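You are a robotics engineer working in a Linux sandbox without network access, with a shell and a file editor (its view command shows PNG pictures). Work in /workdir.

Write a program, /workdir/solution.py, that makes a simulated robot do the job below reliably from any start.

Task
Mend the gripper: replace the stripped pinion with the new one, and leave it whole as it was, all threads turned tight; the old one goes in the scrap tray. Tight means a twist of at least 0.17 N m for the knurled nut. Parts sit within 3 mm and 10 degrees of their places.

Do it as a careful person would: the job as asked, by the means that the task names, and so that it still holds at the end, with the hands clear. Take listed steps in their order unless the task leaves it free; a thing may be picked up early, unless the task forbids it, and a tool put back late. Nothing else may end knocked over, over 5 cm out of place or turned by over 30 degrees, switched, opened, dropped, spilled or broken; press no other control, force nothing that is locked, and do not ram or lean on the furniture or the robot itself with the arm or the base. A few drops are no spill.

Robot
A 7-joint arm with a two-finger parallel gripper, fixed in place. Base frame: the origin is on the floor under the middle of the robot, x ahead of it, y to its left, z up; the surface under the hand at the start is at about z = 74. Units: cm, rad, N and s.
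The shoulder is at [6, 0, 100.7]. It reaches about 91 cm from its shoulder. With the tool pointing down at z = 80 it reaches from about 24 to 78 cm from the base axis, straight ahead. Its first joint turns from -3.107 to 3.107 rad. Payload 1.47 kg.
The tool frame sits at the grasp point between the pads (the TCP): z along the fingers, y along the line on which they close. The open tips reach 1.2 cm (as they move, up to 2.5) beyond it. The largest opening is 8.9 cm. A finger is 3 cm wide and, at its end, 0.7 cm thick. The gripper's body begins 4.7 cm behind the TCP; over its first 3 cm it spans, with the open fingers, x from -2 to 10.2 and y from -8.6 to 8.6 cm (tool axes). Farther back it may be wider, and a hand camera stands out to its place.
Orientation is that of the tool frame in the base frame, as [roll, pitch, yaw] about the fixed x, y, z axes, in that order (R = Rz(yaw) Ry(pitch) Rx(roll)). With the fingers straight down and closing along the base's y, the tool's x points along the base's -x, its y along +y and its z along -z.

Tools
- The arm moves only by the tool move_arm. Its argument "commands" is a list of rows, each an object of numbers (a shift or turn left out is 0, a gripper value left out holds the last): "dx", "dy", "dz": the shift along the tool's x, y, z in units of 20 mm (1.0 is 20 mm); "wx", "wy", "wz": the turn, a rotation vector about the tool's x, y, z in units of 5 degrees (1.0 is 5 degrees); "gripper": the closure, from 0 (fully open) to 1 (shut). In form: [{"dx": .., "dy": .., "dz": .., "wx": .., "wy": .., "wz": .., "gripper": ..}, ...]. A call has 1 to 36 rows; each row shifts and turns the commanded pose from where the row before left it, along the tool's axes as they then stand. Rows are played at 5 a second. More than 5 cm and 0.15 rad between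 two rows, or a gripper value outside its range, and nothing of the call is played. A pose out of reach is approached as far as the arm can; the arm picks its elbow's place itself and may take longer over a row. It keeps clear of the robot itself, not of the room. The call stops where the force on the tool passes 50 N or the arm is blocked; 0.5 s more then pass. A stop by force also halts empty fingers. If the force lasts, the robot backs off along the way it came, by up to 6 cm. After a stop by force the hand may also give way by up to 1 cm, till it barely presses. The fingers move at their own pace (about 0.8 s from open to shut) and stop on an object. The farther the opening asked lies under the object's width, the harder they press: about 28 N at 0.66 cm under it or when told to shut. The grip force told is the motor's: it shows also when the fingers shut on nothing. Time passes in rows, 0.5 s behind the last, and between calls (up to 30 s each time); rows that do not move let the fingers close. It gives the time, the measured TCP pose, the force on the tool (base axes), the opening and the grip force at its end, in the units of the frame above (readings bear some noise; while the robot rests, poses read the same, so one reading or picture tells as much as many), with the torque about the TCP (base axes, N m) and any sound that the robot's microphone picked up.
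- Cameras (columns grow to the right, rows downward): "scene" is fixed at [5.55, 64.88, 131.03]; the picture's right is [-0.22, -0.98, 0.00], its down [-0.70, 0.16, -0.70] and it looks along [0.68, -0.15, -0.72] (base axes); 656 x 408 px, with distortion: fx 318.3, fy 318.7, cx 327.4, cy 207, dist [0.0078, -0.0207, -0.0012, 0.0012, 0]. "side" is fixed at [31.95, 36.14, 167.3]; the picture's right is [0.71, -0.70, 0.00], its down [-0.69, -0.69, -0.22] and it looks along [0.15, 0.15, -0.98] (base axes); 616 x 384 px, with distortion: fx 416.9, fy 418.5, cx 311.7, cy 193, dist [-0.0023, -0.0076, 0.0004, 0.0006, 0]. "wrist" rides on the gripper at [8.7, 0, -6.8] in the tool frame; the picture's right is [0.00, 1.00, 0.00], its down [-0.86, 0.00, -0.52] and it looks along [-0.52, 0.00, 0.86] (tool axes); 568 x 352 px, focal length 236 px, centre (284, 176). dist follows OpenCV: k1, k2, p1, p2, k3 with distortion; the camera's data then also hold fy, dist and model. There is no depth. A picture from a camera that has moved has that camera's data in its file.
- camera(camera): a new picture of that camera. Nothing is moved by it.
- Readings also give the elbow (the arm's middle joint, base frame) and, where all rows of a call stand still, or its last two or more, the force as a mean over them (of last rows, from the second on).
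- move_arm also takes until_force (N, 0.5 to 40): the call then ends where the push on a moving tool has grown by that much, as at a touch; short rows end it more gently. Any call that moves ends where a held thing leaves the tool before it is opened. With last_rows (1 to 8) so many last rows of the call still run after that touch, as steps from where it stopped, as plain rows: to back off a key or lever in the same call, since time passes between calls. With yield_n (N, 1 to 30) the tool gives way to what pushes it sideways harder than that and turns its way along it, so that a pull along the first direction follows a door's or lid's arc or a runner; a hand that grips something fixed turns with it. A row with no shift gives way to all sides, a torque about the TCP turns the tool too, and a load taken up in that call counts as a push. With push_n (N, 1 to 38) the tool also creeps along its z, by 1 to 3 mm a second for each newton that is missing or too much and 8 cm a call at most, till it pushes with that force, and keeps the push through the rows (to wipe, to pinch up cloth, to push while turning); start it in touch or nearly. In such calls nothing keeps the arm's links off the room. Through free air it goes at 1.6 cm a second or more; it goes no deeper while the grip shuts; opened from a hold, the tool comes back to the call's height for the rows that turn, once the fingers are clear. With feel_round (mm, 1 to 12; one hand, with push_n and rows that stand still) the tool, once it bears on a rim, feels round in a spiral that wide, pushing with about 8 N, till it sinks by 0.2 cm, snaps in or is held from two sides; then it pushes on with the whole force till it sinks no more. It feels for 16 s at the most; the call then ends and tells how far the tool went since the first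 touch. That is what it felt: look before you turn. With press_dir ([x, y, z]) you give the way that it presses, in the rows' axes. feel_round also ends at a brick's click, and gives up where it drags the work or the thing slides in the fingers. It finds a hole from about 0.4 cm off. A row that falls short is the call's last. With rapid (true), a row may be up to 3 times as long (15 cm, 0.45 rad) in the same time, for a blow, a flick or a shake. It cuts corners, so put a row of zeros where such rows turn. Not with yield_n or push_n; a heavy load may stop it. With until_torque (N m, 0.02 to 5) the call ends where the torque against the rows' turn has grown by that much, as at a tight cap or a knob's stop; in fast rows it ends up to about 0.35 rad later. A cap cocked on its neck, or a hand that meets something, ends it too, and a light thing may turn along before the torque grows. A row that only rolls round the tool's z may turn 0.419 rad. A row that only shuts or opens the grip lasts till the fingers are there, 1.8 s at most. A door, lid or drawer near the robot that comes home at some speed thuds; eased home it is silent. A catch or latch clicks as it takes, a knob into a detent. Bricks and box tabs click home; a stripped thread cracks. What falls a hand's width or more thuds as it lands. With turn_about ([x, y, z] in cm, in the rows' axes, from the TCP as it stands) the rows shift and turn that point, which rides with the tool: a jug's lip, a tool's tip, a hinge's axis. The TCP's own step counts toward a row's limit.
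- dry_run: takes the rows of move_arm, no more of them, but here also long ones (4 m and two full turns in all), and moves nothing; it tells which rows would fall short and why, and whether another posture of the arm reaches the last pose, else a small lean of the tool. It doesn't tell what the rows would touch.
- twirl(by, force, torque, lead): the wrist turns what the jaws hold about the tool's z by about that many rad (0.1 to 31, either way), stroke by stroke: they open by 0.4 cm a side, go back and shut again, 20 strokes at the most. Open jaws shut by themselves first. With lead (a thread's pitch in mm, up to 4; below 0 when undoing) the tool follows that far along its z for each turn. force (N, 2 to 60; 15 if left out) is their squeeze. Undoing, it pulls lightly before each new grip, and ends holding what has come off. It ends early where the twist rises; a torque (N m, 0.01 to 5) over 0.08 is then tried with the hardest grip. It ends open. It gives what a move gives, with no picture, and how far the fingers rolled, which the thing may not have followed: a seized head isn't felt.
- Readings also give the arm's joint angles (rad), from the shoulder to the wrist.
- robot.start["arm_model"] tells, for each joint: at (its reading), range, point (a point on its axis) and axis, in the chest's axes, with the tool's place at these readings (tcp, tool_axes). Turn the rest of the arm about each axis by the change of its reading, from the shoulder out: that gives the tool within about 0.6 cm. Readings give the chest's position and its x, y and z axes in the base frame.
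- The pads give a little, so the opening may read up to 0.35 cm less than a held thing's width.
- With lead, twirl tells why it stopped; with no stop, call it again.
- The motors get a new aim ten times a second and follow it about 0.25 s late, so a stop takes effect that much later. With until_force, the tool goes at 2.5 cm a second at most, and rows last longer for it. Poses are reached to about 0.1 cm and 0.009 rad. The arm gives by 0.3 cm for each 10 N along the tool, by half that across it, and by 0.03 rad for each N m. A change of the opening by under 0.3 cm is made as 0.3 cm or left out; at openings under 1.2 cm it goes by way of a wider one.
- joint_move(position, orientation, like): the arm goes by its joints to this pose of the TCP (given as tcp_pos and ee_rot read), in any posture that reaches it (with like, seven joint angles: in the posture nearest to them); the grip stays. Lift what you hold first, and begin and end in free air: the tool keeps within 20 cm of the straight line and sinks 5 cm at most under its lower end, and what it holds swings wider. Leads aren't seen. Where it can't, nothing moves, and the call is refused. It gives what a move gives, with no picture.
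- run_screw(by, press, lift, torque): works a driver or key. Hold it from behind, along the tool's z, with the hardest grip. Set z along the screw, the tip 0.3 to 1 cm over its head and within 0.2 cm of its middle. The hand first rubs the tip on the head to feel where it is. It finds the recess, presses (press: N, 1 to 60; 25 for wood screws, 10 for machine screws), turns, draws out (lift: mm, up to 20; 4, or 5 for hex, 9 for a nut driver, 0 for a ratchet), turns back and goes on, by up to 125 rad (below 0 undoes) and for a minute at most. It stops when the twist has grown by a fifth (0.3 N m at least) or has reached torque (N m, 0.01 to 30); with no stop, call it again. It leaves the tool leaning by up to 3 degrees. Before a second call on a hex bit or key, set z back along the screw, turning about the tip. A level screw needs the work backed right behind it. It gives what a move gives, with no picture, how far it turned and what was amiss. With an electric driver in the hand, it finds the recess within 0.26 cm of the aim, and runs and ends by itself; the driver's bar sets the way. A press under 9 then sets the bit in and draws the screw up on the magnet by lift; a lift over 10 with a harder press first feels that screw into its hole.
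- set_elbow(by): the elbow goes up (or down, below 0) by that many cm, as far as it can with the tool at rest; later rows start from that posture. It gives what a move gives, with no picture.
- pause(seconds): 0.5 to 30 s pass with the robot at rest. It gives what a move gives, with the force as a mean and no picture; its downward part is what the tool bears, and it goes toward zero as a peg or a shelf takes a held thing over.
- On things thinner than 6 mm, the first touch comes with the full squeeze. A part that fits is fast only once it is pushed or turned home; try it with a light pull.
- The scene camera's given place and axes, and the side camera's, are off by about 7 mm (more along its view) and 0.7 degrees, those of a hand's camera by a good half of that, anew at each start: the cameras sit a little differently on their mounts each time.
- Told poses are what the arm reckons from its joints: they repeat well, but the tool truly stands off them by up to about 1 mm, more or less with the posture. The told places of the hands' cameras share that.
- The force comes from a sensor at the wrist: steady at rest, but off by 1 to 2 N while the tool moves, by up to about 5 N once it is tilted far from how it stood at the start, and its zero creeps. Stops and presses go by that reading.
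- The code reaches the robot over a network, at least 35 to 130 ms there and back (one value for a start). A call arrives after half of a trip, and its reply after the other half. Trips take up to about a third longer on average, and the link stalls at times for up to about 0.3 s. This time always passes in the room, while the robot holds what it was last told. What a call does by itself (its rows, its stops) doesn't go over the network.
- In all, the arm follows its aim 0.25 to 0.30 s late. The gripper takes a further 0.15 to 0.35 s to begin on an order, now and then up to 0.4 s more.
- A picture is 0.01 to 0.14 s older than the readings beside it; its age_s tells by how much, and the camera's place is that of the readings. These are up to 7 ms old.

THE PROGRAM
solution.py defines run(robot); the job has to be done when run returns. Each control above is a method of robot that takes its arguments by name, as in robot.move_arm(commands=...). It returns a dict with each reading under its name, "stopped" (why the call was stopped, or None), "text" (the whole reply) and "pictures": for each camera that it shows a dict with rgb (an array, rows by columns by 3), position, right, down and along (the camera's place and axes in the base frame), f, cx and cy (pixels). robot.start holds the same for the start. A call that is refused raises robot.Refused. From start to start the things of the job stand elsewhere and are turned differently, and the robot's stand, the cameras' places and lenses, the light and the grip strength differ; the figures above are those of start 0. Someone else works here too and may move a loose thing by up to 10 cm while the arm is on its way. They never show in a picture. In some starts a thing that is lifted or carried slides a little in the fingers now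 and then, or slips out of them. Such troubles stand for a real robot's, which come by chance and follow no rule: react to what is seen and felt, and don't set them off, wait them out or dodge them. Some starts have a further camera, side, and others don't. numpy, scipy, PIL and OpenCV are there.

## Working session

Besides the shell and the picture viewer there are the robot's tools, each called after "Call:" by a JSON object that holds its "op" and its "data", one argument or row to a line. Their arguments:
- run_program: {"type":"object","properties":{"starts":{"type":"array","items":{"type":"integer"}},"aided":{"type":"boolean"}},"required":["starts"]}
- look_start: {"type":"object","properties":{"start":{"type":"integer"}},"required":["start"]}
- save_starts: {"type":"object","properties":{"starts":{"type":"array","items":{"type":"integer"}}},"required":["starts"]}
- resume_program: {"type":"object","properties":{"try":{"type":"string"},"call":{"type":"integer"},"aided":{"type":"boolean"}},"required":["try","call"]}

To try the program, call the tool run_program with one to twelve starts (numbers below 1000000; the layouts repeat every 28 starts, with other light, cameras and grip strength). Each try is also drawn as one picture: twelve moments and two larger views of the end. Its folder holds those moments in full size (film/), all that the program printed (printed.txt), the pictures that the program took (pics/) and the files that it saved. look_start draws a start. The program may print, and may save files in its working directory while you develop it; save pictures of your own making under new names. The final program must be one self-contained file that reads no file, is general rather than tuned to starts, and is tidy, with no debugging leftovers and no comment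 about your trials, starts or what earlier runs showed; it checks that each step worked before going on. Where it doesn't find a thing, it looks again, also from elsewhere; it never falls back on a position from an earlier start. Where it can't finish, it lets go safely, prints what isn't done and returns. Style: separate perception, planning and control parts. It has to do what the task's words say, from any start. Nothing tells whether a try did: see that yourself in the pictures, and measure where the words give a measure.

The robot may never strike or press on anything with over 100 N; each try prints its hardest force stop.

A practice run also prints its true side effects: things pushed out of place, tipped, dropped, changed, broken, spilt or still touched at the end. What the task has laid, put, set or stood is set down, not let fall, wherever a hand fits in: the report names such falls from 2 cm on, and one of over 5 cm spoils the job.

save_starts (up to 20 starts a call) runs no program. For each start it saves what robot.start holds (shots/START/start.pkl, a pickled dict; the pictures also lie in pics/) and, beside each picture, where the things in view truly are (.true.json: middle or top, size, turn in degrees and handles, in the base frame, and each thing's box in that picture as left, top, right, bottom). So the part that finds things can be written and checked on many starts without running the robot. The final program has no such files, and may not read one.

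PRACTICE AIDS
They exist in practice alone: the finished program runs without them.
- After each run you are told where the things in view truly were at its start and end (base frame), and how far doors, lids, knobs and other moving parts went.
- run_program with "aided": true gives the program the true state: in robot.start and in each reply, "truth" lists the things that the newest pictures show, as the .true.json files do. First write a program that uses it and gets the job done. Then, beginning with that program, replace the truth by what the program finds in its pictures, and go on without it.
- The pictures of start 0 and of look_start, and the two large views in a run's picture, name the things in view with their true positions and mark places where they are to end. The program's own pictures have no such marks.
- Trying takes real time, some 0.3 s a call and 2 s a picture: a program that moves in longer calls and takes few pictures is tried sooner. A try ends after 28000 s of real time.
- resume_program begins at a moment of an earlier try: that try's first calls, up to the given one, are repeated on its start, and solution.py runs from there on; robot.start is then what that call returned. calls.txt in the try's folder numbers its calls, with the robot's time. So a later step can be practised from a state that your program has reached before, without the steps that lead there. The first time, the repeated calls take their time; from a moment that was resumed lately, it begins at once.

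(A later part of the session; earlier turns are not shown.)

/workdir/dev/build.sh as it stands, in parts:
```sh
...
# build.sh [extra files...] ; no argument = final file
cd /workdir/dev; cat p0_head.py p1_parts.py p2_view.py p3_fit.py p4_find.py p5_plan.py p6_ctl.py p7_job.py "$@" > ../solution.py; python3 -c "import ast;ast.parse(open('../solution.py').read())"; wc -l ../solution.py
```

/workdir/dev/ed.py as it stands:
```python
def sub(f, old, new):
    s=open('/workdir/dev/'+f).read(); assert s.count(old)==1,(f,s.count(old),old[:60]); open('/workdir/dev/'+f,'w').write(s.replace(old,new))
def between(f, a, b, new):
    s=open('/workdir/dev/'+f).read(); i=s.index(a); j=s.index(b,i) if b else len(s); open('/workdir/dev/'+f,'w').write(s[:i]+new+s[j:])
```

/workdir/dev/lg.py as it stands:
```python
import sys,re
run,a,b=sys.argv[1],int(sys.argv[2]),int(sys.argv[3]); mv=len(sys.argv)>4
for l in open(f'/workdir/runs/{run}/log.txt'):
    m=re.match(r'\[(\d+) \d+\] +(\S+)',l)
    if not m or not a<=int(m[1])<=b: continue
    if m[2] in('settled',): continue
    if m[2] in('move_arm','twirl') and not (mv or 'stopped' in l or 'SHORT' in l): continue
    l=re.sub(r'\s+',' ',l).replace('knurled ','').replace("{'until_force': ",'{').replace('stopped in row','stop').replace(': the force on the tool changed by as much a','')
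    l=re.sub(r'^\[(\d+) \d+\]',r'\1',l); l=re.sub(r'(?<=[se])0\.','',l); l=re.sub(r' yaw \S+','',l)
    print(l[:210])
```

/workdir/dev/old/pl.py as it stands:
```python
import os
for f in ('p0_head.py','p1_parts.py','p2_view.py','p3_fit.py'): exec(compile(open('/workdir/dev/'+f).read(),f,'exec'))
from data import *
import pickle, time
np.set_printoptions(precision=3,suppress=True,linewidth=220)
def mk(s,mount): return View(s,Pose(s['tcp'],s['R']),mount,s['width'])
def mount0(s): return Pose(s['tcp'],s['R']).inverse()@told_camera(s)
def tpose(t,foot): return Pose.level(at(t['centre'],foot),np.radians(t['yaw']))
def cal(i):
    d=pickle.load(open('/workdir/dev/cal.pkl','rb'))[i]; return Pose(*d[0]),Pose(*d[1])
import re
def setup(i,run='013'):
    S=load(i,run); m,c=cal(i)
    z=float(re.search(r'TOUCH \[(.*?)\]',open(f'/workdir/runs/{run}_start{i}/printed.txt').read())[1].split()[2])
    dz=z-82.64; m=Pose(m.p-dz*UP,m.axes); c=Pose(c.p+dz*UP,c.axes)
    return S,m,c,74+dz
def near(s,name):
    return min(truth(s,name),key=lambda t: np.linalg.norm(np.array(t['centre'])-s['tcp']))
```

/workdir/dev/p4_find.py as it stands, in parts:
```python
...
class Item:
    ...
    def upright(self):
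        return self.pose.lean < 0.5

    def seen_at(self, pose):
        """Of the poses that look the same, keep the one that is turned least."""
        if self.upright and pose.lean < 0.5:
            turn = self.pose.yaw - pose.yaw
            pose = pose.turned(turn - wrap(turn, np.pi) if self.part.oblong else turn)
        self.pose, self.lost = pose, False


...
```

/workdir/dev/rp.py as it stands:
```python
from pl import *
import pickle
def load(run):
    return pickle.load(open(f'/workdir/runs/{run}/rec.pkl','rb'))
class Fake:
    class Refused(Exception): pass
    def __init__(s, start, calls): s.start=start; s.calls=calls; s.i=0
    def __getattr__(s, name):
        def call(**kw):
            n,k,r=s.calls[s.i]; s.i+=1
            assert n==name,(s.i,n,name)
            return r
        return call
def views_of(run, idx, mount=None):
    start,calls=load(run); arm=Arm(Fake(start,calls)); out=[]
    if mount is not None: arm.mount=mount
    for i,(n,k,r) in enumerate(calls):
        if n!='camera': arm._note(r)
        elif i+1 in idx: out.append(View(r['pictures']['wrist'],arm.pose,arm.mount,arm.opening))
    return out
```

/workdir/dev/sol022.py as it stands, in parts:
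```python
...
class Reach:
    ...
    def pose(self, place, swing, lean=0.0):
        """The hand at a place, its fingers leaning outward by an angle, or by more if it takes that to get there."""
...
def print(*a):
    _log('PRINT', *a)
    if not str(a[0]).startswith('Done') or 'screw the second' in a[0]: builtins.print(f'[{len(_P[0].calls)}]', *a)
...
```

Call:
{"op": "run_program", "data": {
  "starts": [27,7,3,10,18,25,0,5,6,12,17,20],
  "aided": true
}}

```text
start 27: the program ran to its end; ended at 741 s after 316 calls; force stops 0; side effects: none; picture: runs/022_start27/film.png
truly, at the start (base frame, cm): gripper body middle [34.2, 57.0, 77.0], turned -56.0 degrees; pinion middle [48.6, 65.8, 75.5], turned -109.0 degrees; gripper cover middle [35.9, 58.2, 79.2], turned -56.0 degrees; knurled nut middle [32.9, 62.9, 79.4], turned -56.0 degrees; knurled nut middle [39.0, 53.5, 79.4], turned -56.0 degrees; stripped pinion middle [35.9, 58.2, 78.7], turned -56.0 degrees; scrap tray top [52.5, 44.5, 74.4], turned -171.0 degrees; yellow air line middle [5.1, 76.5, 74.3]
truly, at the end (base frame, cm): gripper body middle [34.2, 57.0, 77.0], turned -57.0 degrees; pinion middle [35.9, 58.1, 78.7], turned 125.0 degrees; gripper cover middle [35.9, 58.2, 79.2], turned -56.0 degrees; knurled nut middle [32.8, 62.8, 79.4], turned -138.0 degrees; knurled nut middle [39.0, 53.5, 79.4], turned -94.0 degrees; stripped pinion middle [52.4, 44.8, 75.9], turned 61.0 degrees; scrap tray top [52.5, 44.5, 74.4], turned -171.0 degrees; scrap tray middle [52.5, 44.5, 75.4], turned -171.0 degrees; gripper leaflet middle [66.1, 70.0, 87.3], turned -46.0 degrees; yellow plug middle [14.5, 82.1, 74.6], turned -45.0 degrees; yellow air line middle [5.1, 76.5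, 74.3]; yellow plug middle [10.7, 85.9, 74.6], turned -45.0 degrees
[313] Done: screw the second nut tight.

start 7: the program ran to its end; ended at 685 s after 318 calls; force stops 0; side effects: none; picture: runs/022_start7/film.png
truly, at the start (base frame, cm): gripper body middle [45.3, 32.3, 77.0], turned -40.0 degrees; pinion middle [62.9, 16.3, 75.5], turned -46.0 degrees; gripper cover middle [46.6, 33.9, 79.2], turned -40.0 degrees; knurled nut middle [42.3, 37.5, 79.4], turned -40.0 degrees; knurled nut middle [50.9, 30.2, 79.4], turned -40.0 degrees; stripped pinion middle [46.6, 33.9, 78.7], turned -40.0 degrees; scrap tray top [68.4, 26.0, 74.4], turned -45.0 degrees; yellow air line middle [15.7, 58.9, 74.3]; yellow plug middle [25.1, 64.4, 74.6], turned -45.0 degrees
truly, at the end (base frame, cm): gripper body middle [45.2, 32.2, 77.0], turned -40.0 degrees; pinion middle [46.6, 33.8, 78.7], turned -70.0 degrees; gripper cover middle [46.5, 33.9, 79.2], turned -40.0 degrees; knurled nut middle [42.3, 37.5, 79.4], turned -44.0 degrees; knurled nut middle [50.9, 30.2, 79.4], turned -34.0 degrees; stripped pinion middle [67.5, 25.7, 75.9], turned -53.0 degrees; scrap tray top [68.4, 26.0, 74.4], turned -45.0 degrees; scrap tray middle [68.4, 26.0, 75.4], turned -45.0 degrees; gripper leaflet middle [70.0, 52.3, 87.3], turned -52.0 degrees; yellow plug middle [25.1, 64.4, 74.6], turned -45.0 degrees
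[200] felt
[315] Done: screw the second nut tight.

start 3: the program ran to its end; ended at 710 s after 309 calls; force stops 0; side effects: none; picture: runs/022_start3/film.png
truly, at the start (base frame, cm): gripper body middle [40.4, 53.5, 77.0], turned -91.0 degrees; pinion middle [50.7, 34.3, 75.5], turned -67.0 degrees; gripper cover middle [42.5, 53.5, 79.2], turned -91.0 degrees; knurled nut middle [42.6, 59.1, 79.4], turned -91.0 degrees; knurled nut middle [42.4, 47.9, 79.4], turned -91.0 degrees; stripped pinion middle [42.5, 53.5, 78.7], turned -91.0 degrees; scrap tray top [42.1, 25.7, 74.4], turned -122.0 degrees; yellow air line middle [5.1, 69.5, 74.3]; scrap tray middle [42.1, 25.7, 75.4], turned -122.0 degrees; yellow plug middle [14.5, 75.0, 74.6], turned -45.0 degrees
truly, at the end (base frame, cm): gripper body middle [40.4, 53.5, 77.0], turned -91.0 degrees; pinion middle [42.5, 53.5, 78.7], turned 149.0 degrees; gripper cover middle [42.5, 53.5, 79.2], turned -91.0 degrees; knurled nut middle [42.6, 59.1, 79.4], turned -127.0 degrees; knurled nut middle [42.4, 47.9, 79.4], turned -161.0 degrees; stripped pinion middle [41.4, 25.5, 75.9], turned 29.0 degrees; scrap tray top [42.1, 25.7, 74.4], turned -121.0 degrees; gripper leaflet middle [60.6, 70.6, 87.3], turned -49.0 degrees; scrap tray middle [42.1, 25.7, 75.4], turned -121.0 degrees; yellow plug middle [14.5, 75.0, 74.6], turned -45.0 degrees
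[166] felt
[306] Done: screw the second nut tight.

start 10: the program ran to its end; ended at 717 s after 333 calls; force stops 0; side effects: none; picture: runs/022_start10/film.png
truly, at the start (base frame, cm): gripper body middle [42.8, 40.2, 77.0], turned -42.0 degrees; pinion middle [46.4, 23.3, 75.5], turned 45.0 degrees; gripper cover middle [44.2, 41.7, 79.2], turned -42.0 degrees; knurled nut middle [40.0, 45.5, 79.4], turned -42.0 degrees; knurled nut middle [48.4, 38.0, 79.4], turned -42.0 degrees; stripped pinion middle [44.2, 41.7, 78.7], turned -42.0 degrees; scrap tray top [61.4, 33.1, 74.4], turned -45.0 degrees; scrap tray middle [61.4, 33.1, 75.4], turned -45.0 degrees
truly, at the end (base frame, cm): gripper body middle [42.7, 40.1, 77.0], turned -41.0 degrees; pinion middle [44.1, 41.7, 78.7], turned -40.0 degrees; gripper cover middle [44.1, 41.7, 79.2], turned -41.0 degrees; knurled nut middle [39.9, 45.4, 79.4], turned -63.0 degrees; knurled nut middle [48.3, 38.0, 79.4], turned -50.0 degrees; stripped pinion middle [61.1, 32.9, 75.9], turned -148.0 degrees; scrap tray top [61.4, 33.1, 74.4], turned -45.0 degrees; scrap tray middle [61.4, 33.1, 75.4], turned -45.0 degrees; gripper leaflet middle [61.0, 67.3, 87.3], turned -32.0 degrees; coil spring middle [75.7, 18.8, 76.7], turned -45.0 degrees
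[152] Trying again: the new pinion has shifted in the fingers.
[159] Looking for the new pinion.
[330] Done: screw the second nut tight.

start 18: the program ran to its end; ended at 683 s after 306 calls; force stops 0; side effects: none; picture: runs/022_start18/film.png
truly, at the start (base frame, cm): gripper body middle [49.7, 45.2, 77.0], turned -8.0 degrees; pinion middle [40.9, 28.5, 75.5], turned -56.0 degrees; gripper cover middle [50.0, 47.3, 79.2], turned -8.0 degrees; knurled nut middle [44.5, 48.1, 79.4], turned -8.0 degrees; knurled nut middle [55.5, 46.5, 79.4], turned -8.0 degrees; stripped pinion middle [50.0, 47.3, 78.7], turned -8.0 degrees; scrap tray top [68.4, 26.0, 74.4], turned -45.0 degrees; scrap tray middle [68.4, 26.0, 75.4], turned -45.0 degrees
truly, at the end (base frame, cm): gripper body middle [49.7, 45.2, 77.0], turned -8.0 degrees; pinion middle [50.0, 47.3, 78.7], turned -98.0 degrees; gripper cover middle [50.0, 47.3, 79.2], turned -8.0 degrees; knurled nut middle [44.4, 48.1, 79.4], turned 6.0 degrees; knurled nut middle [55.5, 46.6, 79.4], turned 18.0 degrees; stripped pinion middle [68.7, 26.2, 75.9], turned 115.0 degrees; scrap tray top [68.4, 26.0, 74.4], turned -45.0 degrees; gripper leaflet middle [73.1, 59.5, 87.3], turned -49.0 degrees; scrap tray middle [68.4, 26.0, 75.4], turned -45.0 degrees; yellow plug middle [25.1, 64.4, 74.6], turned -45.0 degrees; yellow air line middle [15.7, 58.9, 74.3]
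[303] Done: screw the second nut tight.

start 25: the program ran to its end; ended at 684 s after 295 calls; force stops 0; side effects: none; picture: runs/022_start25/film.png
truly, at the start (base frame, cm): gripper body middle [34.9, 51.7, 77.0], turned -59.0 degrees; pinion middle [40.3, 31.0, 75.5], turned 146.0 degrees; gripper cover middle [36.7, 52.8, 79.2], turned -59.0 degrees; knurled nut middle [33.8, 57.6, 79.4], turned -59.0 degrees; knurled nut middle [39.5, 48.0, 79.4], turned -59.0 degrees; stripped pinion middle [36.7, 52.8, 78.7], turned -59.0 degrees; scrap tray top [56.5, 42.6, 74.4], turned -161.0 degrees; scrap tray middle [56.5, 42.6, 75.4], turned -161.0 degrees
truly, at the end (base frame, cm): gripper body middle [34.8, 51.7, 77.0], turned -59.0 degrees; pinion middle [36.6, 52.8, 78.7], turned 31.0 degrees; gripper cover middle [36.6, 52.8, 79.2], turned -59.0 degrees; knurled nut middle [33.8, 57.6, 79.4], turned -108.0 degrees; knurled nut middle [39.5, 48.0, 79.4], turned -98.0 degrees; stripped pinion middle [56.4, 42.9, 75.9], turned 59.0 degrees; scrap tray top [56.5, 42.6, 74.4], turned -161.0 degrees; scrap tray middle [56.5, 42.6, 75.4], turned -161.0 degrees; gripper leaflet middle [62.0, 70.7, 87.3], turned -41.0 degrees; yellow plug middle [14.5, 75.0, 74.6], turned -45.0 degrees; yellow air line middle [5.1, 69.5, 74.3]; yellow plug middle [10.7, 78.9, 74.6], turned -45.0 degrees
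[292] Done: screw the second nut tight.

start 0: the program ran to its end; ended at 688 s after 296 calls; force stops 0; side effects: none; picture: runs/022_start0/film.png
truly, at the start (base frame, cm): gripper body middle [34.1, 55.3, 77.0], turned -42.0 degrees; pinion middle [46.0, 44.3, 75.5], turned -44.0 degrees; gripper cover middle [35.5, 56.8, 79.2], turned -42.0 degrees; knurled nut middle [31.4, 60.6, 79.4], turned -42.0 degrees; knurled nut middle [39.6, 53.1, 79.4], turned -42.0 degrees; stripped pinion middle [35.5, 56.8, 78.7], turned -42.0 degrees; scrap tray top [58.6, 36.7, 74.4], turned -162.0 degrees; scrap tray middle [58.6, 36.7, 75.4], turned -162.0 degrees; coil spring middle [75.7, 25.9, 76.7], turned -45.0 degrees; blue carriage middle [73.4, 14.0, 75.2], turned -57.0 degrees; coil spring middle [79.1, 22.5, 76.7], turned -45.0 degrees
truly, at the end (base frame, cm): gripper body middle [34.0, 55.2, 77.0], turned -43.0 degrees; pinion middle [35.4, 56.8, 78.7], turned -132.0 degrees; gripper cover middle [35.4, 56.8, 79.2], turned -42.0 degrees; knurled nut middle [31.3, 60.6, 79.4], turned -76.0 degrees; knurled nut middle [39.6, 53.0, 79.4], turned -59.0 degrees; stripped pinion middle [58.4, 35.5, 75.9], turned -23.0 degrees; scrap tray top [58.6, 36.7, 74.4], turned -161.0 degrees; yellow plug middle [18.0, 78.6, 74.6], turned -45.0 degrees; gripper leaflet middle [66.6, 73.7, 87.3], turned -34.0 degrees; scrap tray middle [58.6, 36.7, 75.4], turned -161.0 degrees; yellow air line middle [8.7, 73.0, 74.3]; yellow plug middle [14.2, 82.4, 74.6], turned -45.0 degrees; blue plug middle [9.9, 86.0, 74.6], turned -45.0 degrees
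[182] felt
[293] Done: screw the second nut tight.

start 5: the program ran to its end; ended at 372 s after 192 calls; force stops 0; side effects: none; picture: runs/022_start5/film.png
truly, at the start (base frame, cm): gripper body middle [30.6, 55.6, 77.0], turned -43.0 degrees; pinion middle [44.0, 47.9, 75.5], turned -104.0 degrees; gripper cover middle [32.0, 57.2, 79.2], turned -43.0 degrees; knurled nut middle [27.9, 61.0, 79.4], turned -43.0 degrees; knurled nut middle [36.1, 53.4, 79.4], turned -43.0 degrees; stripped pinion middle [32.0, 57.2, 78.7], turned -43.0 degrees; scrap tray top [57.8, 43.7, 74.4], turned -45.0 degrees
truly, at the end (base frame, cm): gripper body middle [30.5, 55.6, 77.0], turned -43.0 degrees; pinion middle [44.0, 47.9, 75.5], turned -104.0 degrees; gripper cover middle [33.3, 46.5, 77.5], turned 59.0 degrees; knurled nut middle [36.0, 44.1, 75.0], turned 64.0 degrees; knurled nut middle [18.7, 61.6, 74.7], turned 84.0 degrees; stripped pinion middle [31.9, 57.2, 78.7], turned -43.0 degrees; scrap tray top [57.8, 43.7, 74.4], turned -45.0 degrees; gripper leaflet middle [56.1, 76.6, 87.3], turned -44.0 degrees; scrap tray middle [57.8, 43.7, 75.4], turned -45.0 degrees; yellow plug middle [14.5, 82.1, 74.6], turned -45.0 degrees; yellow air line middle [5.1, 76.5, 74.3]; yellow plug middle [10.7, 85.9, 74.6], turned -45.0 degrees
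[117] Trying again: stopped in row 5: the held thing left the tool; the commanded pose is now the measured one.
[117] Also, the cover slipped out of the fingers.
[118] Looking for the cover.
[150] Trying again: stopped in row 6: the force on the tool changed by as much as was asked; the commanded pose now lies on the row's line, as far along as the tool got.
[162] Trying again: stopped in row 6: the force on the tool changed by as much as was asked; the commanded pose now lies on the row's line, as far along as the tool got.
[175] Trying again: stopped in row 6: the force on the tool changed by as much as was asked; the commanded pose now lies on the row's line, as far along as the tool got.
[187] Trying again: stopped in row 6: the force on the tool changed by as much as was asked; the commanded pose now lies on the row's line, as far along as the tool got.
[189] Giving up: too many setbacks with the cover. Not done: take off the cover; put the stripped pinion in the scrap tray; fit the new pinion; put the cover back; screw the first nut tight; screw the second nut tight.

start 6: the program ran to its end; ended at 818 s after 366 calls; force stops 0; side effects: none; picture: runs/022_start6/film.png
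truly, at the start (base frame, cm): gripper body middle [38.6, 35.3, 77.0], turned 9.0 degrees; pinion middle [42.0, 17.7, 75.5], turned -76.0 degrees; gripper cover middle [38.3, 37.4, 79.2], turned 9.0 degrees; knurled nut middle [32.8, 36.5, 79.4], turned 9.0 degrees; knurled nut middle [43.9, 38.2, 79.4], turned 9.0 degrees; stripped pinion middle [38.3, 37.4, 78.7], turned 9.0 degrees; scrap tray top [53.7, 13.4, 74.4], turned 152.0 degrees; scrap tray middle [53.7, 13.4, 75.4], turned 152.0 degrees; gripper leaflet middle [57.8, 59.4, 87.3], turned -36.0 degrees; yellow plug middle [18.0, 64.4, 74.6], turned -45.0 degrees; yellow air line middle [8.7, 58.9, 74.3]
truly, at the end (base frame, cm): gripper body middle [38.5, 35.1, 77.0], turned 10.0 degrees; pinion middle [38.1, 37.1, 78.7], turned -80.0 degrees; gripper cover middle [38.1, 37.1, 79.2], turned 10.0 degrees; knurled nut middle [32.6, 36.2, 79.4], turned -51.0 degrees; knurled nut middle [43.7, 38.1, 79.4], turned 54.0 degrees; stripped pinion middle [52.9, 13.4, 75.9], turned 18.0 degrees; scrap tray top [53.7, 13.4, 74.4], turned 152.0 degrees; gripper leaflet middle [57.8, 59.4, 87.3], turned -36.0 degrees; scrap tray middle [53.7, 13.4, 75.4], turned 152.0 degrees; yellow plug middle [18.0, 64.4, 74.6], turned -45.0 degrees; yellow air line middle [8.7, 58.9, 74.3]
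[173] felt
[174] rocked
[174] Trying again: the new pinion did not go in.
[181] Looking for the new pinion.
[210] felt
[240] felt
[331] felt
[363] Done: screw the second nut tight.

start 12: the program ran to its end; ended at 706 s after 312 calls; force stops 0; side effects: none; picture: runs/022_start12/film.png
truly, at the start (base frame, cm): gripper body middle [52.0, 39.8, 77.0], turned -86.0 degrees; pinion middle [61.3, 23.1, 75.5], turned -6.0 degrees; gripper cover middle [54.1, 39.9, 79.2], turned -86.0 degrees; knurled nut middle [53.7, 45.5, 79.4], turned -86.0 degrees; knurled nut middle [54.4, 34.3, 79.4], turned -86.0 degrees; stripped pinion middle [54.1, 39.9, 78.7], turned -86.0 degrees; scrap tray top [72.0, 29.6, 74.4], turned -45.0 degrees; yellow air line middle [19.3, 62.4, 74.3]; yellow plug middle [28.7, 68.0, 74.6], turned -45.0 degrees; blue air line middle [11.1, 69.8, 74.3]; yellow plug middle [24.8, 71.8, 74.6], turned -45.0 degrees
truly, at the end (base frame, cm): gripper body middle [51.9, 39.8, 77.0], turned -86.0 degrees; pinion middle [54.0, 39.9, 78.7], turned -116.0 degrees; gripper cover middle [54.0, 40.0, 79.2], turned -86.0 degrees; knurled nut middle [53.6, 45.5, 79.4], turned -42.0 degrees; knurled nut middle [54.4, 34.3, 79.4], turned -130.0 degrees; stripped pinion middle [71.2, 30.3, 75.9], turned -67.0 degrees; scrap tray top [72.0, 29.6, 74.4], turned -45.0 degrees; scrap tray middle [72.0, 29.6, 75.4], turned -45.0 degrees; gripper leaflet middle [79.6, 58.4, 87.3], turned -40.0 degrees; yellow plug middle [28.7, 68.0, 74.6], turned -45.0 degrees
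[176] felt
[199] felt
[309] Done: screw the second nut tight.

start 17: the program ran to its end; ended at 705 s after 305 calls; force stops 0; side effects: none; picture: runs/022_start17/film.png
truly, at the start (base frame, cm): gripper body middle [37.5, 57.0, 77.0], turned -51.0 degrees; pinion middle [49.8, 45.8, 75.5], turned -158.0 degrees; gripper cover middle [39.2, 58.3, 79.2], turned -51.0 degrees; knurled nut middle [35.7, 62.7, 79.4], turned -51.0 degrees; knurled nut middle [42.7, 54.0, 79.4], turned -51.0 degrees; stripped pinion middle [39.2, 58.3, 78.7], turned -51.0 degrees; scrap tray top [38.7, 34.5, 74.4], turned -43.0 degrees; scrap tray middle [38.7, 34.5, 75.4], turned -43.0 degrees; yellow air line middle [8.7, 73.0, 74.3]
truly, at the end (base frame, cm): gripper body middle [37.4, 56.8, 77.0], turned -52.0 degrees; pinion middle [39.0, 58.1, 78.7], turned 98.0 degrees; gripper cover middle [39.0, 58.1, 79.2], turned -52.0 degrees; knurled nut middle [35.6, 62.5, 79.4], turned 132.0 degrees; knurled nut middle [42.5, 53.7, 79.4], turned -82.0 degrees; stripped pinion middle [38.5, 34.3, 75.9], turned -156.0 degrees; scrap tray top [38.8, 34.5, 74.4], turned -43.0 degrees; gripper leaflet middle [62.9, 72.1, 87.3], turned -54.0 degrees; scrap tray middle [38.8, 34.5, 75.4], turned -43.0 degrees; yellow plug middle [18.0, 78.6, 74.6], turned -45.0 degrees; yellow air line middle [8.7, 73.0, 74.3]; yellow plug middle [14.2, 82.4, 74.6], turned -45.0 degrees
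[162] felt
[302] Done: screw the second nut tight.

start 20: the program ran to its end; ended at 702 s after 306 calls; force stops 0; side effects: none; picture: runs/022_start20/film.png
truly, at the start (base frame, cm): gripper body middle [38.7, 44.9, 77.0], turned -88.0 degrees; pinion middle [61.1, 39.4, 75.5], turned 104.0 degrees; gripper cover middle [40.8, 45.0, 79.2], turned -88.0 degrees; knurled nut middle [40.7, 50.6, 79.4], turned -88.0 degrees; knurled nut middle [41.0, 39.4, 79.4], turned -88.0 degrees; stripped pinion middle [40.8, 45.0, 78.7], turned -88.0 degrees; scrap tray top [56.8, 20.7, 74.4], turned 26.0 degrees; scrap tray middle [56.8, 20.7, 75.4], turned 26.0 degrees; coil spring middle [79.2, 15.3, 76.7], turned -45.0 degrees; gripper leaflet middle [66.6, 61.8, 87.3], turned -52.0 degrees
truly, at the end (base frame, cm): gripper body middle [38.7, 44.9, 77.0], turned -88.0 degrees; pinion middle [40.8, 44.9, 78.7], turned -57.0 degrees; gripper cover middle [40.8, 44.9, 79.2], turned -88.0 degrees; knurled nut middle [40.6, 50.6, 79.4], turned -155.0 degrees; knurled nut middle [41.0, 39.4, 79.4], turned -147.0 degrees; stripped pinion middle [57.4, 20.5, 75.9], turned 151.0 degrees; scrap tray top [56.8, 20.7, 74.4], turned 26.0 degrees; gripper leaflet middle [66.6, 61.8, 87.3], turned -52.0 degrees; scrap tray middle [56.8, 20.7, 75.4], turned 26.0 degrees; yellow plug middle [21.6, 68.0, 74.6], turned -45.0 degrees; yellow air line middle [12.2, 62.4, 74.3]; yellow plug middle [17.8, 71.8, 74.6], turned -45.0 degrees
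[303] Done: screw the second nut tight.
```

```bash
cd /workdir/dev; python3 lg.py 022_start5 100 165 mv | cut -c1-220
```

```text
100 move_arm 10 {8} [36.41, 43.95, 80.67] q7 -1.696 F [0.0, -0.2, 0.1] T 0.0 w 3.96 
101 track nut True [36.45 43.98 73.97] lean 0.0 e1.00 | true-est [-0.05 0.02 -0.02] tilt 0 
101 PRINT Done: take off the second nut. 
102 move_arm 3 [36.43, 43.99, 84.94] q7 -1.672 F [-0.1, -0.1, 0.0] T 0.0 w 3.96 
103 move_arm 6 [31.93, 57.15, 84.95] q7 -1.663 F [0.0, 0.0, -0.1] T 0.0 w 3.96 
104 move_arm 15 [32.01, 57.13, 84.95] q7 0.113 F [0.1, -0.2, -0.1] T 0.01 w 4.36 
105 track cover True [31.98 57.15 78.27] lean 0.0 e95 | true-est [0.02 0.05 0.03] tilt 0 
106 move_arm 4 {8} [32.0, 57.21, 83.62] q7 0.11 F [0.0, 0.1, 0.3] T 0.0 w 4.36 
107 track cover True [31.97 57.15 78.27] lean 0.0 e93 | true-est [0.03 0.05 0.03] tilt 0 
108 move_arm 4 [31.91, 57.12, 83.68] q7 0.119 F [0.0, -0.2, 0.0] T 0.02 w 4.36 
109 move_arm 4 [32.01, 57.14, 83.65] q7 0.119 F [-0.1, -0.2, 0.1] T 0.0 w 4.36 
110 move_arm 4 [31.99, 57.13, 83.68] q7 0.112 F [0.0, 0.1, -0.2] T 0.01 w 4.36 
111 move_arm 6 {6} [31.96, 57.14, 81.42] q7 0.089 F [-0.2, 0.2, 0.1] T 0.01 w 4.36 
112 track cover True [31.95 57.13 78.27] lean 0.0 e89 | true-est [0.05 0.07 0.03] tilt 0 
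113 move_arm 1 [31.96, 57.17, 81.38] q7 0.094 F [-0.3, 0.0, 0.3] T 0.01 w 2.79 
114 move_arm 13 {8} [31.92, 57.11, 83.85] q7 0.108 F [-0.3, -0.2, -0.7] T 0.0 w 2.79 
115 move_arm 2 [31.95, 57.11, 84.98] q7 0.113 F [-0.1, 0.0, -0.8] T 0.0 w 2.79 
116 move_arm 15 [31.96, 57.22, 84.96] q7 -1.663 F [0.3, 0.0, -1.4] T 0.01 w 2.79 
117 move_arm 9 [38.55, 44.14, 84.95] q7 -1.684 F [-0.1, 0.1, -0.3] T 0.0 w 0.0 stop 5: the held thing left the tool; the commande 
117 PRINT Trying again: stop 5: the held thing left the tool; the commanded pose is now the measured one. 
117 PRINT Also, the cover slipped out of the fingers. 
118 move_arm 1 [38.57, 44.13, 84.96] q7 -1.684 F [0.2, 0.1, -0.1] T 0.0 w 3.2 
118 PRINT Looking for the cover. 
119 move_arm 1 [38.57, 44.13, 84.96] q7 -1.684 F [0.0, 0.2, -0.2] T 0.0 w 8.88 
120 move_arm 5 [38.56, 44.12, 85.99] q7 -2.159 F [0.0, 0.0, -0.2] T 0.01 w 8.88 
122 move_arm 6 [31.94, 57.2, 85.94] q7 -2.133 F [-0.1, 0.1, 0.1] T 0.0 w 8.88 
123 move_arm 17 [31.98, 57.21, 85.91] q7 -0.192 F [0.1, 0.0, 0.1] T 0.0 w 8.88 
124 move_arm 6 [38.54, 44.12, 86.0] q7 -0.206 F [0.0, -0.1, 0.1] T 0.0 w 8.88 
126 move_arm 6 [31.97, 57.19, 85.92] q7 -0.187 F [0.1, -0.3, 0.0] T 0.0 w 8.88 
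127 move_arm 16 [31.99, 57.11, 85.99] q7 1.758 F [-0.1, -0.1, 0.0] T 0.01 w 8.88 
128 move_arm 6 [38.57, 44.18, 86.02] q7 1.705 F [0.1, 0.1, 0.2] T 0.0 w 8.88 
129 identify cover True place [38.57 44.15 81.8 ] [33.46 46.36 76.59] lean 23.3 s80 s78 s74 s77 s96 e95 | true-est [ 0.02 -0.06 -0.01] tilt 23 
130 move_arm 3 [33.47, 46.38, 85.95] q7 1.71 F [-0.1, 0.0, -0.1] T 0.0 w 8.88 
132 move_arm 5 [32.04, 57.12, 85.83] q7 1.761 F [-0.2, -0.3, 0.1] T 0.0 w 8.88 
133 move_arm 17 [32.03, 57.12, 86.06] q7 -0.188 F [0.3, -0.1, -0.1] T 0.0 w 8.88 
134 move_arm 5 [33.42, 46.37, 85.94] q7 -0.194 F [0.0, 0.1, -0.1] T 0.01 w 8.88 
136 move_arm 5 [32.04, 57.16, 85.89] q7 -0.183 F [-0.1, -0.1, -0.5] T 0.0 w 8.88 
137 move_arm 17 [32.03, 57.15, 86.13] q7 -2.135 F [0.2, 0.0, -0.2] T 0.0 w 8.88 
138 move_arm 5 [33.48, 46.35, 86.0] q7 -2.138 F [-0.1, 0.0, -0.3] T -0.01 w 8.88 
139 identify cover True place [33.46 46.36 76.59] [33.44 46.33 76.58] lean 23.2 s79 s77 s75 s77 s97 e98 | true-est [ 0.04 -0.03 -0.01] tilt 23 
140 move_arm 5 [33.16, 45.94, 84.88] q7 -1.625 F [0.1, -0.1, -0.1] T 0.01 w 4.36 
141 track cover True [33.42 46.33 76.58] lean 23.2 e1.00 | true-est [ 0.06 -0.03 -0.01] tilt 23 
142 move_arm 8 {8} [33.13, 45.9, 81.88] q7 -1.651 F [0.0, 0.0, 0.0] T 0.0 w 4.36 
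143 track cover True [33.45 46.35 76.58] lean 23.2 e94 | true-est [ 0.03 -0.05 -0.01] tilt 23 
144 move_arm 4 [33.14, 45.89, 81.9] q7 -1.658 F [0.1, 0.1, 0.0] T 0.0 w 4.36 
145 move_arm 4 [33.23, 45.9, 81.91] q7 -1.651 F [0.5, 0.1, 0.0] T 0.0 w 4.36 
146 move_arm 4 [33.22, 45.88, 81.94] q7 -1.651 F [0.1, 0.2, 0.1] T 0.0 w 4.36 
147 move_arm 4 [33.19, 45.97, 81.94] q7 -1.649 F [0.0, 0.0, 0.1] T 0.0 w 4.36 
148 move_arm 4 [33.17, 45.92, 81.89] q7 -1.656 F [0.0, 0.3, 0.1] T 0.01 w 4.36 
149 move_arm 4 [33.18, 45.92, 81.92] q7 -1.648 F [0.3, 0.2, 0.0] T 0.0 w 4.36 
150 move_arm 6 {6} [33.29, 45.97, 80.3] q7 -1.653 F [-0.7, -0.7, 1.1] T 0.01 w 4.36 stop 6 
150 PRINT Trying again: stop 6s was asked; the commanded pose now lies on the row's line, as far along as the tool got. 
151 move_arm 1 [33.29, 45.97, 80.41] q7 -1.653 F [-0.2, -0.6, 2.3] T 0.01 w 5.95 
152 move_arm 3 [33.3, 46.01, 84.86] q7 -1.63 F [0.0, 0.2, 0.2] T 0.0 w 5.95 
153 move_arm 2 [33.23, 45.89, 84.97] q7 -1.621 F [0.1, 0.2, -0.3] T 0.0 w 4.36 
154 track cover True [33.73 46.7 76.58] lean 23.2 e93 | true-est [-0.14 0. 0.09] tilt 24 
155 move_arm 8 {8} [33.43, 46.22, 81.91] q7 -1.63 F [0.0, 0.2, 0.2] T 0.0 w 4.36 
156 track cover True [33.79 46.67 76.58] lean 23.2 e74 | true-est [-0.2 0.03 0.09] tilt 24 
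157 move_arm 4 [33.49, 46.23, 81.96] q7 -1.623 F [-0.1, 0.3, 0.1] T 0.0 w 4.36 
158 move_arm 4 [33.5, 46.3, 81.88] q7 -1.621 F [0.0, 0.0, 0.0] T 0.0 w 4.36 
159 move_arm 4 [33.5, 46.29, 81.91] q7 -1.621 F [-0.1, 0.5, -0.2] T 0.0 w 4.36 
160 move_arm 4 [33.54, 46.19, 81.91] q7 -1.621 F [0.1, 0.2, 0.0] T 0.01 w 4.36 
161 move_arm 4 [33.54, 46.26, 81.91] q7 -1.621 F [0.0, -0.2, -0.1] T 0.0 w 4.36 
162 move_arm 6 {6} [33.65, 46.46, 80.59] q7 -1.628 F [-0.6, -0.7, 1.2] T 0.02 w 4.36 stop 6 
162 PRINT Trying again: stop 6s was asked; the commanded pose now lies on the row's line, as far along as the tool got. 
163 move_arm 1 [33.64, 46.45, 80.56] q7 -1.63 F [-0.6, -0.9, 1.7] T 0.03 w 5.95 
164 move_arm 3 [33.64, 46.44, 84.96] q7 -1.609 F [0.1, 0.2, 0.2] T -0.01 w 5.95 
165 move_arm 2 [33.52, 46.29, 84.92] q7 -1.606 F [-0.1, 0.1, -0.3] T 0.0 w 4.36 
```

View /workdir/runs/022_start5/film.png

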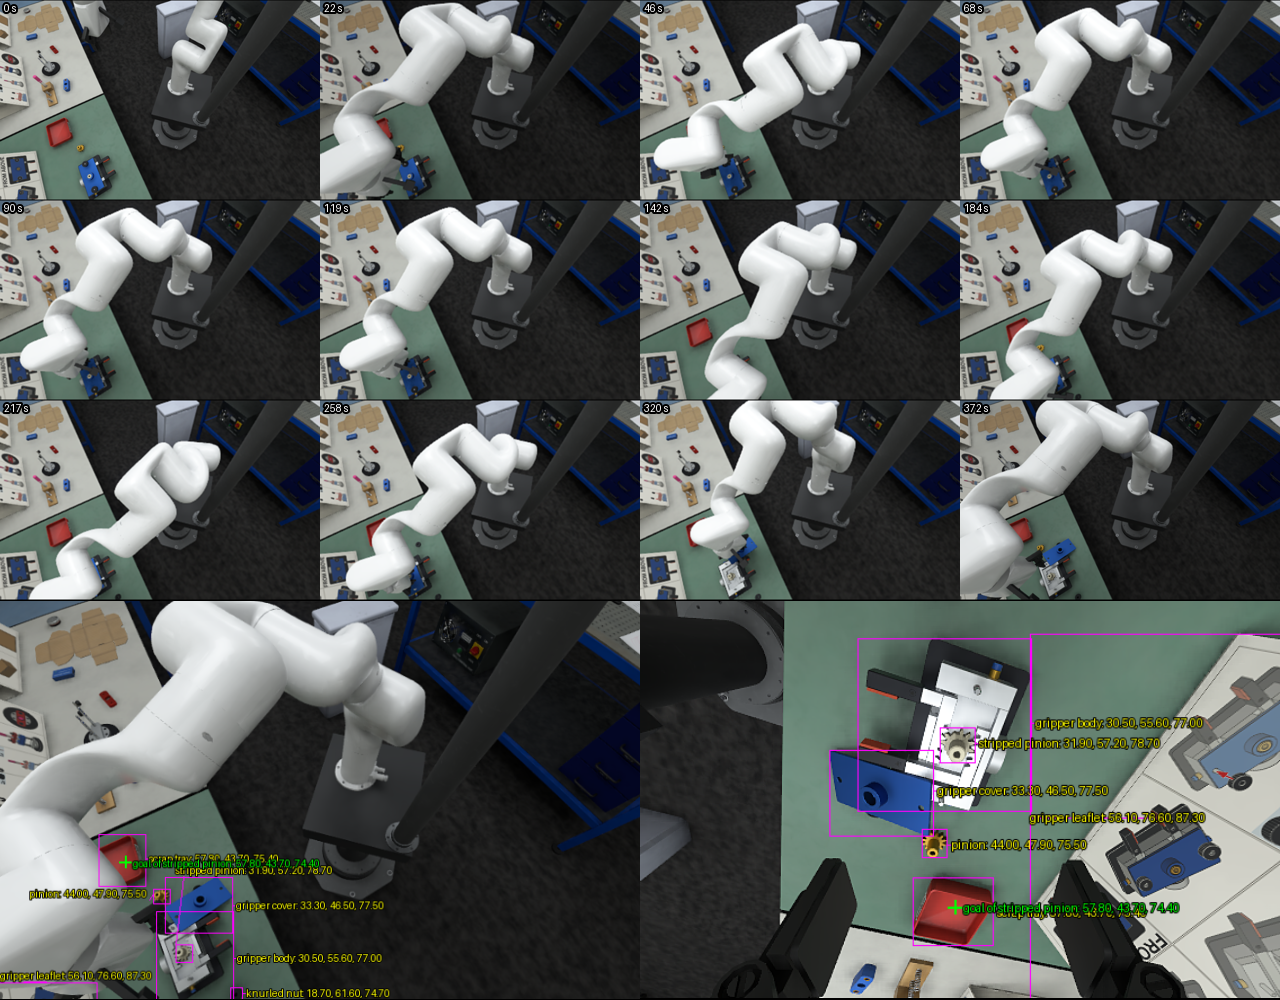

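```bash
cd /workdir/dev; python3 lg.py 022_start6 150 245 mv | cut -c1-200 | grep -v "move_arm [0-9]* \[" | head -70; grep -h "felt\|rocked" ../runs/01[67]_*/log.txt | wc -l
```

```text
150 track stripped pinion True [52.9 13.39 74.32] lean 0.0 e91 | true-est [0. 0.01 0.08] tilt 0 
151 track scrap tray True [52.92 13.43 73.92] lean 0.0 s71 s71 s71 | true-est [ 0.78 -0.03 0.08] tilt 0 
151 PRINT Done: put the stripped pinion in the scrap tray. 
156 track new pinion True [41.97 17.72 73.92] lean 0.0 e1.00 | true-est [ 0.03 -0.02 0.08] tilt 0 
157 move_arm 11 {8} [41.95, 17.76, 80.06] q7 -1.534 F [0.1, -0.3, 0.0] T 0.0 w 3.17 
158 track new pinion True [41.99 17.69 73.92] lean 0.0 e1.00 | true-est [0.01 0.01 0.08] tilt 0 
162 move_arm 6 {6} [42.01, 17.69, 77.75] q7 -1.456 F [0.1, -0.2, -0.2] T -0.01 w 3.17 
163 track new pinion True [41.99 17.7 73.92] lean 0.0 e97 | true-est [ 0.01 -0. 0.08] tilt 0 
165 move_arm 13 {8} [41.99, 17.67, 80.2] q7 -1.518 F [-0.1, -0.5, -0.9] T -0.01 w 1.56 
169 held new pinion True d [-0. -0.01 0. ] [38.33 37.29 81.07] lean 0.2 e85 s95 | true-est [0.07 0.01 0.03] tilt 0 
169 track gripper body True [38.24 37.3 78.22] lean 0.0 e79 
170 move_arm 5 {6} [38.22, 37.33, 83.25] q7 -0.915 F [0.1, -0.3, -1.0] T 0.0 w 1.56 
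172 move_arm 14 {4} [38.26, 37.24, 81.4] q7 -0.899 F [-0.3, -0.7, 0.3] T 0.0 w 1.56 stop 12: the force on the tool changed by as much 
173 move_arm 10 {'push_n': 6, 'feel_round': 3} [38.2, 37.2, 81.38] q7 -0.916 F [1.1, -0.3, -0.5] T 0.01 w 1.56 stop 10: it sank and bears again, or is held from 
173 PRINT felt 
174 move_arm 28 {'push_n': 4} [38.2, 37.25, 81.32] q7 -0.916 F [-0.6, -1.1, 4.7] T -0.07 w 1.56 
174 PRINT rocked 
174 PRINT Trying again: the new pinion did not go in. 
177 move_arm 12 {6} [26.62, 30.49, 79.73] q7 -1.602 F [0.2, -0.3, -1.2] T -0.01 w 1.56 
178 move_arm 16 {3} [26.65, 30.52, 78.19] q7 -1.531 F [-0.2, -0.4, 0.0] T 0.0 w 1.56 stop 10: the force on the tool changed by as much 
178 letgo new pinion foot [26.666, 30.523, 75.19] 
180 move_arm 10 {8} [26.63, 30.51, 82.1] q7 -1.682 F [0.0, -0.3, -0.4] T -0.01 w 3.2 
181 track new pinion True [26.74 30.49 73.92] lean 0.0 e1.00 | true-est [-0.04 0.01 0.08] tilt 0 
181 PRINT Looking for the new pinion. 
193 identify new pinion True place [26.74 30.49 73.92] [26.69 30.5 73.92] lean 0.0 s90 s92 s92 e91 | true-est [0.01 0. 0.08] tilt 0 
197 track new pinion True [26.72 30.47 73.92] lean 0.0 e1.00 | true-est [-0.02 0.03 0.08] tilt 0 
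198 move_arm 11 {8} [26.62, 30.52, 80.0] q7 -1.607 F [-0.2, -0.3, -0.3] T 0.0 w 3.17 
199 track new pinion True [26.69 30.45 73.92] lean 0.0 e1.00 | true-est [0.01 0.05 0.08] tilt 0 
201 move_arm 6 {6} [26.74, 30.42, 77.69] q7 -1.522 F [-0.1, -0.3, -0.4] T -0.01 w 3.17 
202 track new pinion True [26.74 30.46 73.92] lean 0.0 e84 | true-est [-0.04 0.04 0.08] tilt 0 
204 move_arm 13 {8} [26.74, 30.48, 80.16] q7 -1.623 F [-0.2, -0.2, -1.1] T 0.0 w 1.56 
207 held new pinion True d [-0.02 -0. -0. ] [38.27 37.18 81.03] lean 0.0 e89 s95 | true-est [0.03 0.11 0.07] tilt 0 
207 track gripper body True [38.21 37.25 78.22] lean 0.0 e80 
208 move_arm 5 {6} [38.22, 37.25, 83.26] q7 -0.908 F [0.2, -0.1, -0.9] T 0.0 w 1.56 
209 move_arm 14 {4} [38.24, 37.25, 82.49] q7 -0.897 F [-0.1, -0.5, -0.2] T 0.0 w 1.56 stop 6 
210 move_arm 10 {'push_n': 6, 'feel_round': 3} [38.23, 37.23, 80.89] q7 -0.874 F [0.4, -0.5, 0.1] T 0.0 w 1.56 stop 10: it sank and bears again, or is held from 
210 PRINT felt 
210 letgo new pinion foot [38.243, 37.226, 77.89] 
214 track gripper body True [38.2 37.25 78.22] lean 0.0 e87 
214 track new pinion True [38.2 37.26 77.12] lean 0.0 e88 | true-est [0. 0.04 0.08] tilt 0 
214 PRINT Done: fit the new pinion. 
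217 track cover True [21.8 44.91 73.92] lean 0.0 e1.00 | true-est [0.1 0.09 0.08] tilt 0 
218 move_arm 13 {8} [21.81, 44.78, 79.33] q7 -1.3 F [0.2, -0.1, -0.2] T 0.0 w 4.39 
219 track cover True [21.82 44.91 73.92] lean 0.0 e1.00 | true-est [0.08 0.09 0.08] tilt 0 
224 move_arm 6 {6} [21.84, 44.94, 77.0] q7 -1.255 F [0.1, -0.3, 0.0] T 0.0 w 4.39 
225 track cover True [21.8 44.92 73.92] lean 0.0 e1.00 | true-est [0.1 0.08 0.08] tilt 0 
227 move_arm 13 {8} [21.83, 44.92, 79.52] q7 -1.3 F [0.2, -0.6, -1.1] T -0.02 w 2.81 
231 held cover True d [-0. -0.01 0.03] [38.13 37.32 81.86] lean 0.1 e88 | true-est [ 0.07 -0.02 0.04] tilt 0 
231 track gripper body True [38.2 37.28 78.22] lean 0.0 e83 
232 move_arm 4 {6} [38.21, 37.2, 83.78] q7 -0.738 F [0.0, -0.6, -0.8] T 0.0 w 2.81 
239 move_arm 16 {4} [38.23, 37.21, 83.15] q7 -0.73 F [0.1, -0.3, -0.9] T 0.0 w 2.81 stop 5 
240 move_arm 10 {'push_n': 6, 'feel_round': 3} [38.18, 37.17, 81.15] q7 -0.716 F [-0.5, -2.9, 7.1] T 0.31 w 2.81 
240 PRINT felt 
240 letgo cover foot [38.172, 37.223, 78.15] 
244 track cover True [38.16 37.22 78.22] lean 0.0 e95 | true-est [0.04 0.08 0.08] tilt 0 
244 PRINT Done: put the cover back. 
23
```

```bash
cd /workdir/dev; python3 - <<'E'
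from rp import *
from vw import crop
st,calls=load('022_start6')
print({t['name'] for c in calls if 'truth' in c[2] for t in c[2]['truth']})
idx=[i for i,c in enumerate(calls) if c[0]=='camera']
sel=[min(idx,key=lambda i:abs(i+1-k)) for k in (135,169,207,214)]
print(sel)
cv2.imwrite('/tmp/a.png',np.vstack([np.hstack([cv2.resize(np.array(calls[i][2]['pictures']['wrist']['rgb'],np.uint8),None,fx=1.4,fy=1.4) for i in s]) for s in (sel[:2],sel[2:])])[...,::-1])
E
```

```text
{'pink marker', 'pinion', 'stripped pinion', 'gripper leaflet', 'yellow air line', 'gripper body', 'scrap tray', 'coil spring', 'blue air line', 'peg board', 'gripper cover', 'yellow plug', 'black plug', 'blue plug', 'holder base', 'blue carriage', 'knurled nut'}
[134, 168, 206, 213]
```

View /tmp/a.png

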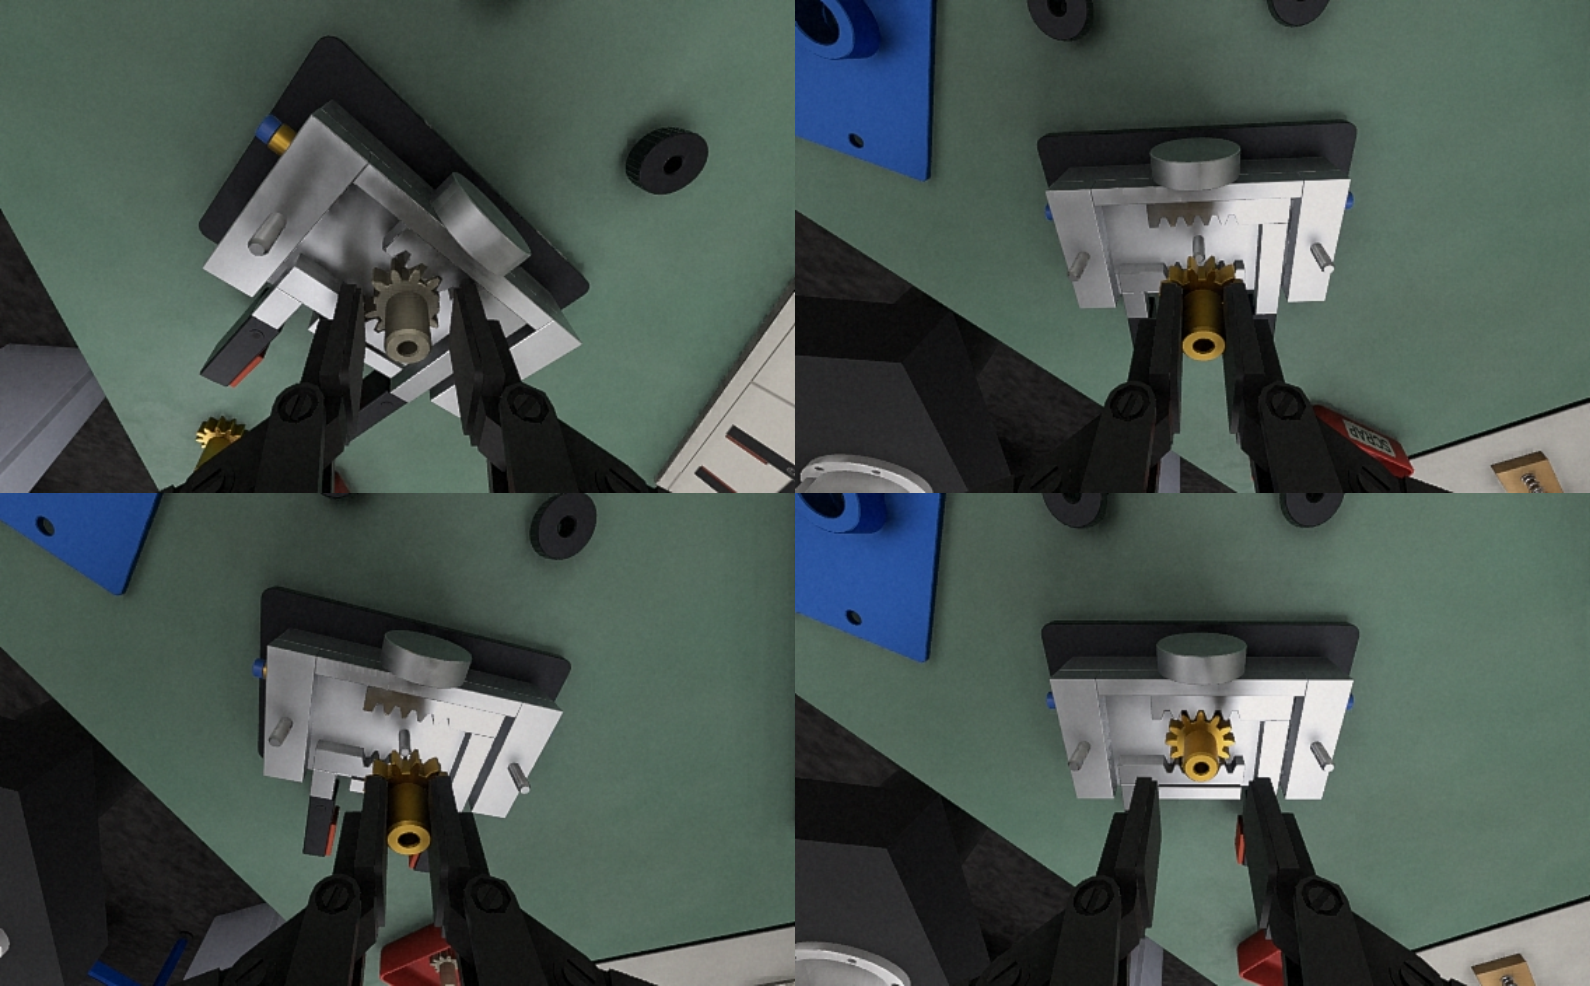

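```bash
cd /workdir/dev; python3 - <<'E'
from ed import *
sub('p4_find.py','''        return self.pose.lean < 0.5

''','''        return self.pose.lean < (1.0 if self.part.oblong else 0.5)

''')
sub('p4_find.py','''        if self.upright and pose.lean < 0.5:
''','''        if max(self.pose.lean, pose.lean) < 1.0:
''')
E
grep -n "upright" p*.py
```

```text
p4_find.py:12:    """Plausible upright poses, level with a place and round it, where the part's colour fills about its outline."""
p4_find.py:33:def find_upright(views, part, foot, half_width, plausible):
p4_find.py:46:    return find_upright(views, COVER, at(near, TABLE_Z + BODY_TOP), half_width,
p4_find.py:107:    def upright(self):
p4_find.py:146:        """The seat of the stud that an upright nut is on, if it is on one."""
p4_find.py:148:        return seats[0] if seats and item.part is NUT and item.upright else None
p4_find.py:182:            found += find_upright(views, item.part, at(body, self.table), 50, plausible)
p4_find.py:184:            found += find_upright(views, item.part, body, 14 if item.part.oblong else 9, plausible)
p4_find.py:191:        if not item.upright:
p4_find.py:204:            nearby = find_upright([view], part, item.pose.p, 14, partial(self.could_be, [view], item))
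p5_plan.py:115:        return (item.part.grip_width if item.upright else 2 * item.part.radius) + 1.6
p5_plan.py:125:        if item.upright:
p5_plan.py:126:            hands = [hand for hand in map(raised, self._grasps_upright(item, swing))
p5_plan.py:149:    def _grasps_upright(self, item, swing):
p5_plan.py:174:            righting = not item.upright and (turn == 0 or not lying)
p5_plan.py:187:        if item.upright:
p7_job.py:190:            if not item.upright:
p7_job.py:204:        if arm.opening < 1.0 or item.upright and abs(arm.opening - item.part.grip_width) > 0.4:
p7_job.py:304:        """Get an item into the hand, upright; one that lies or is far off is first stood up close by."""
```

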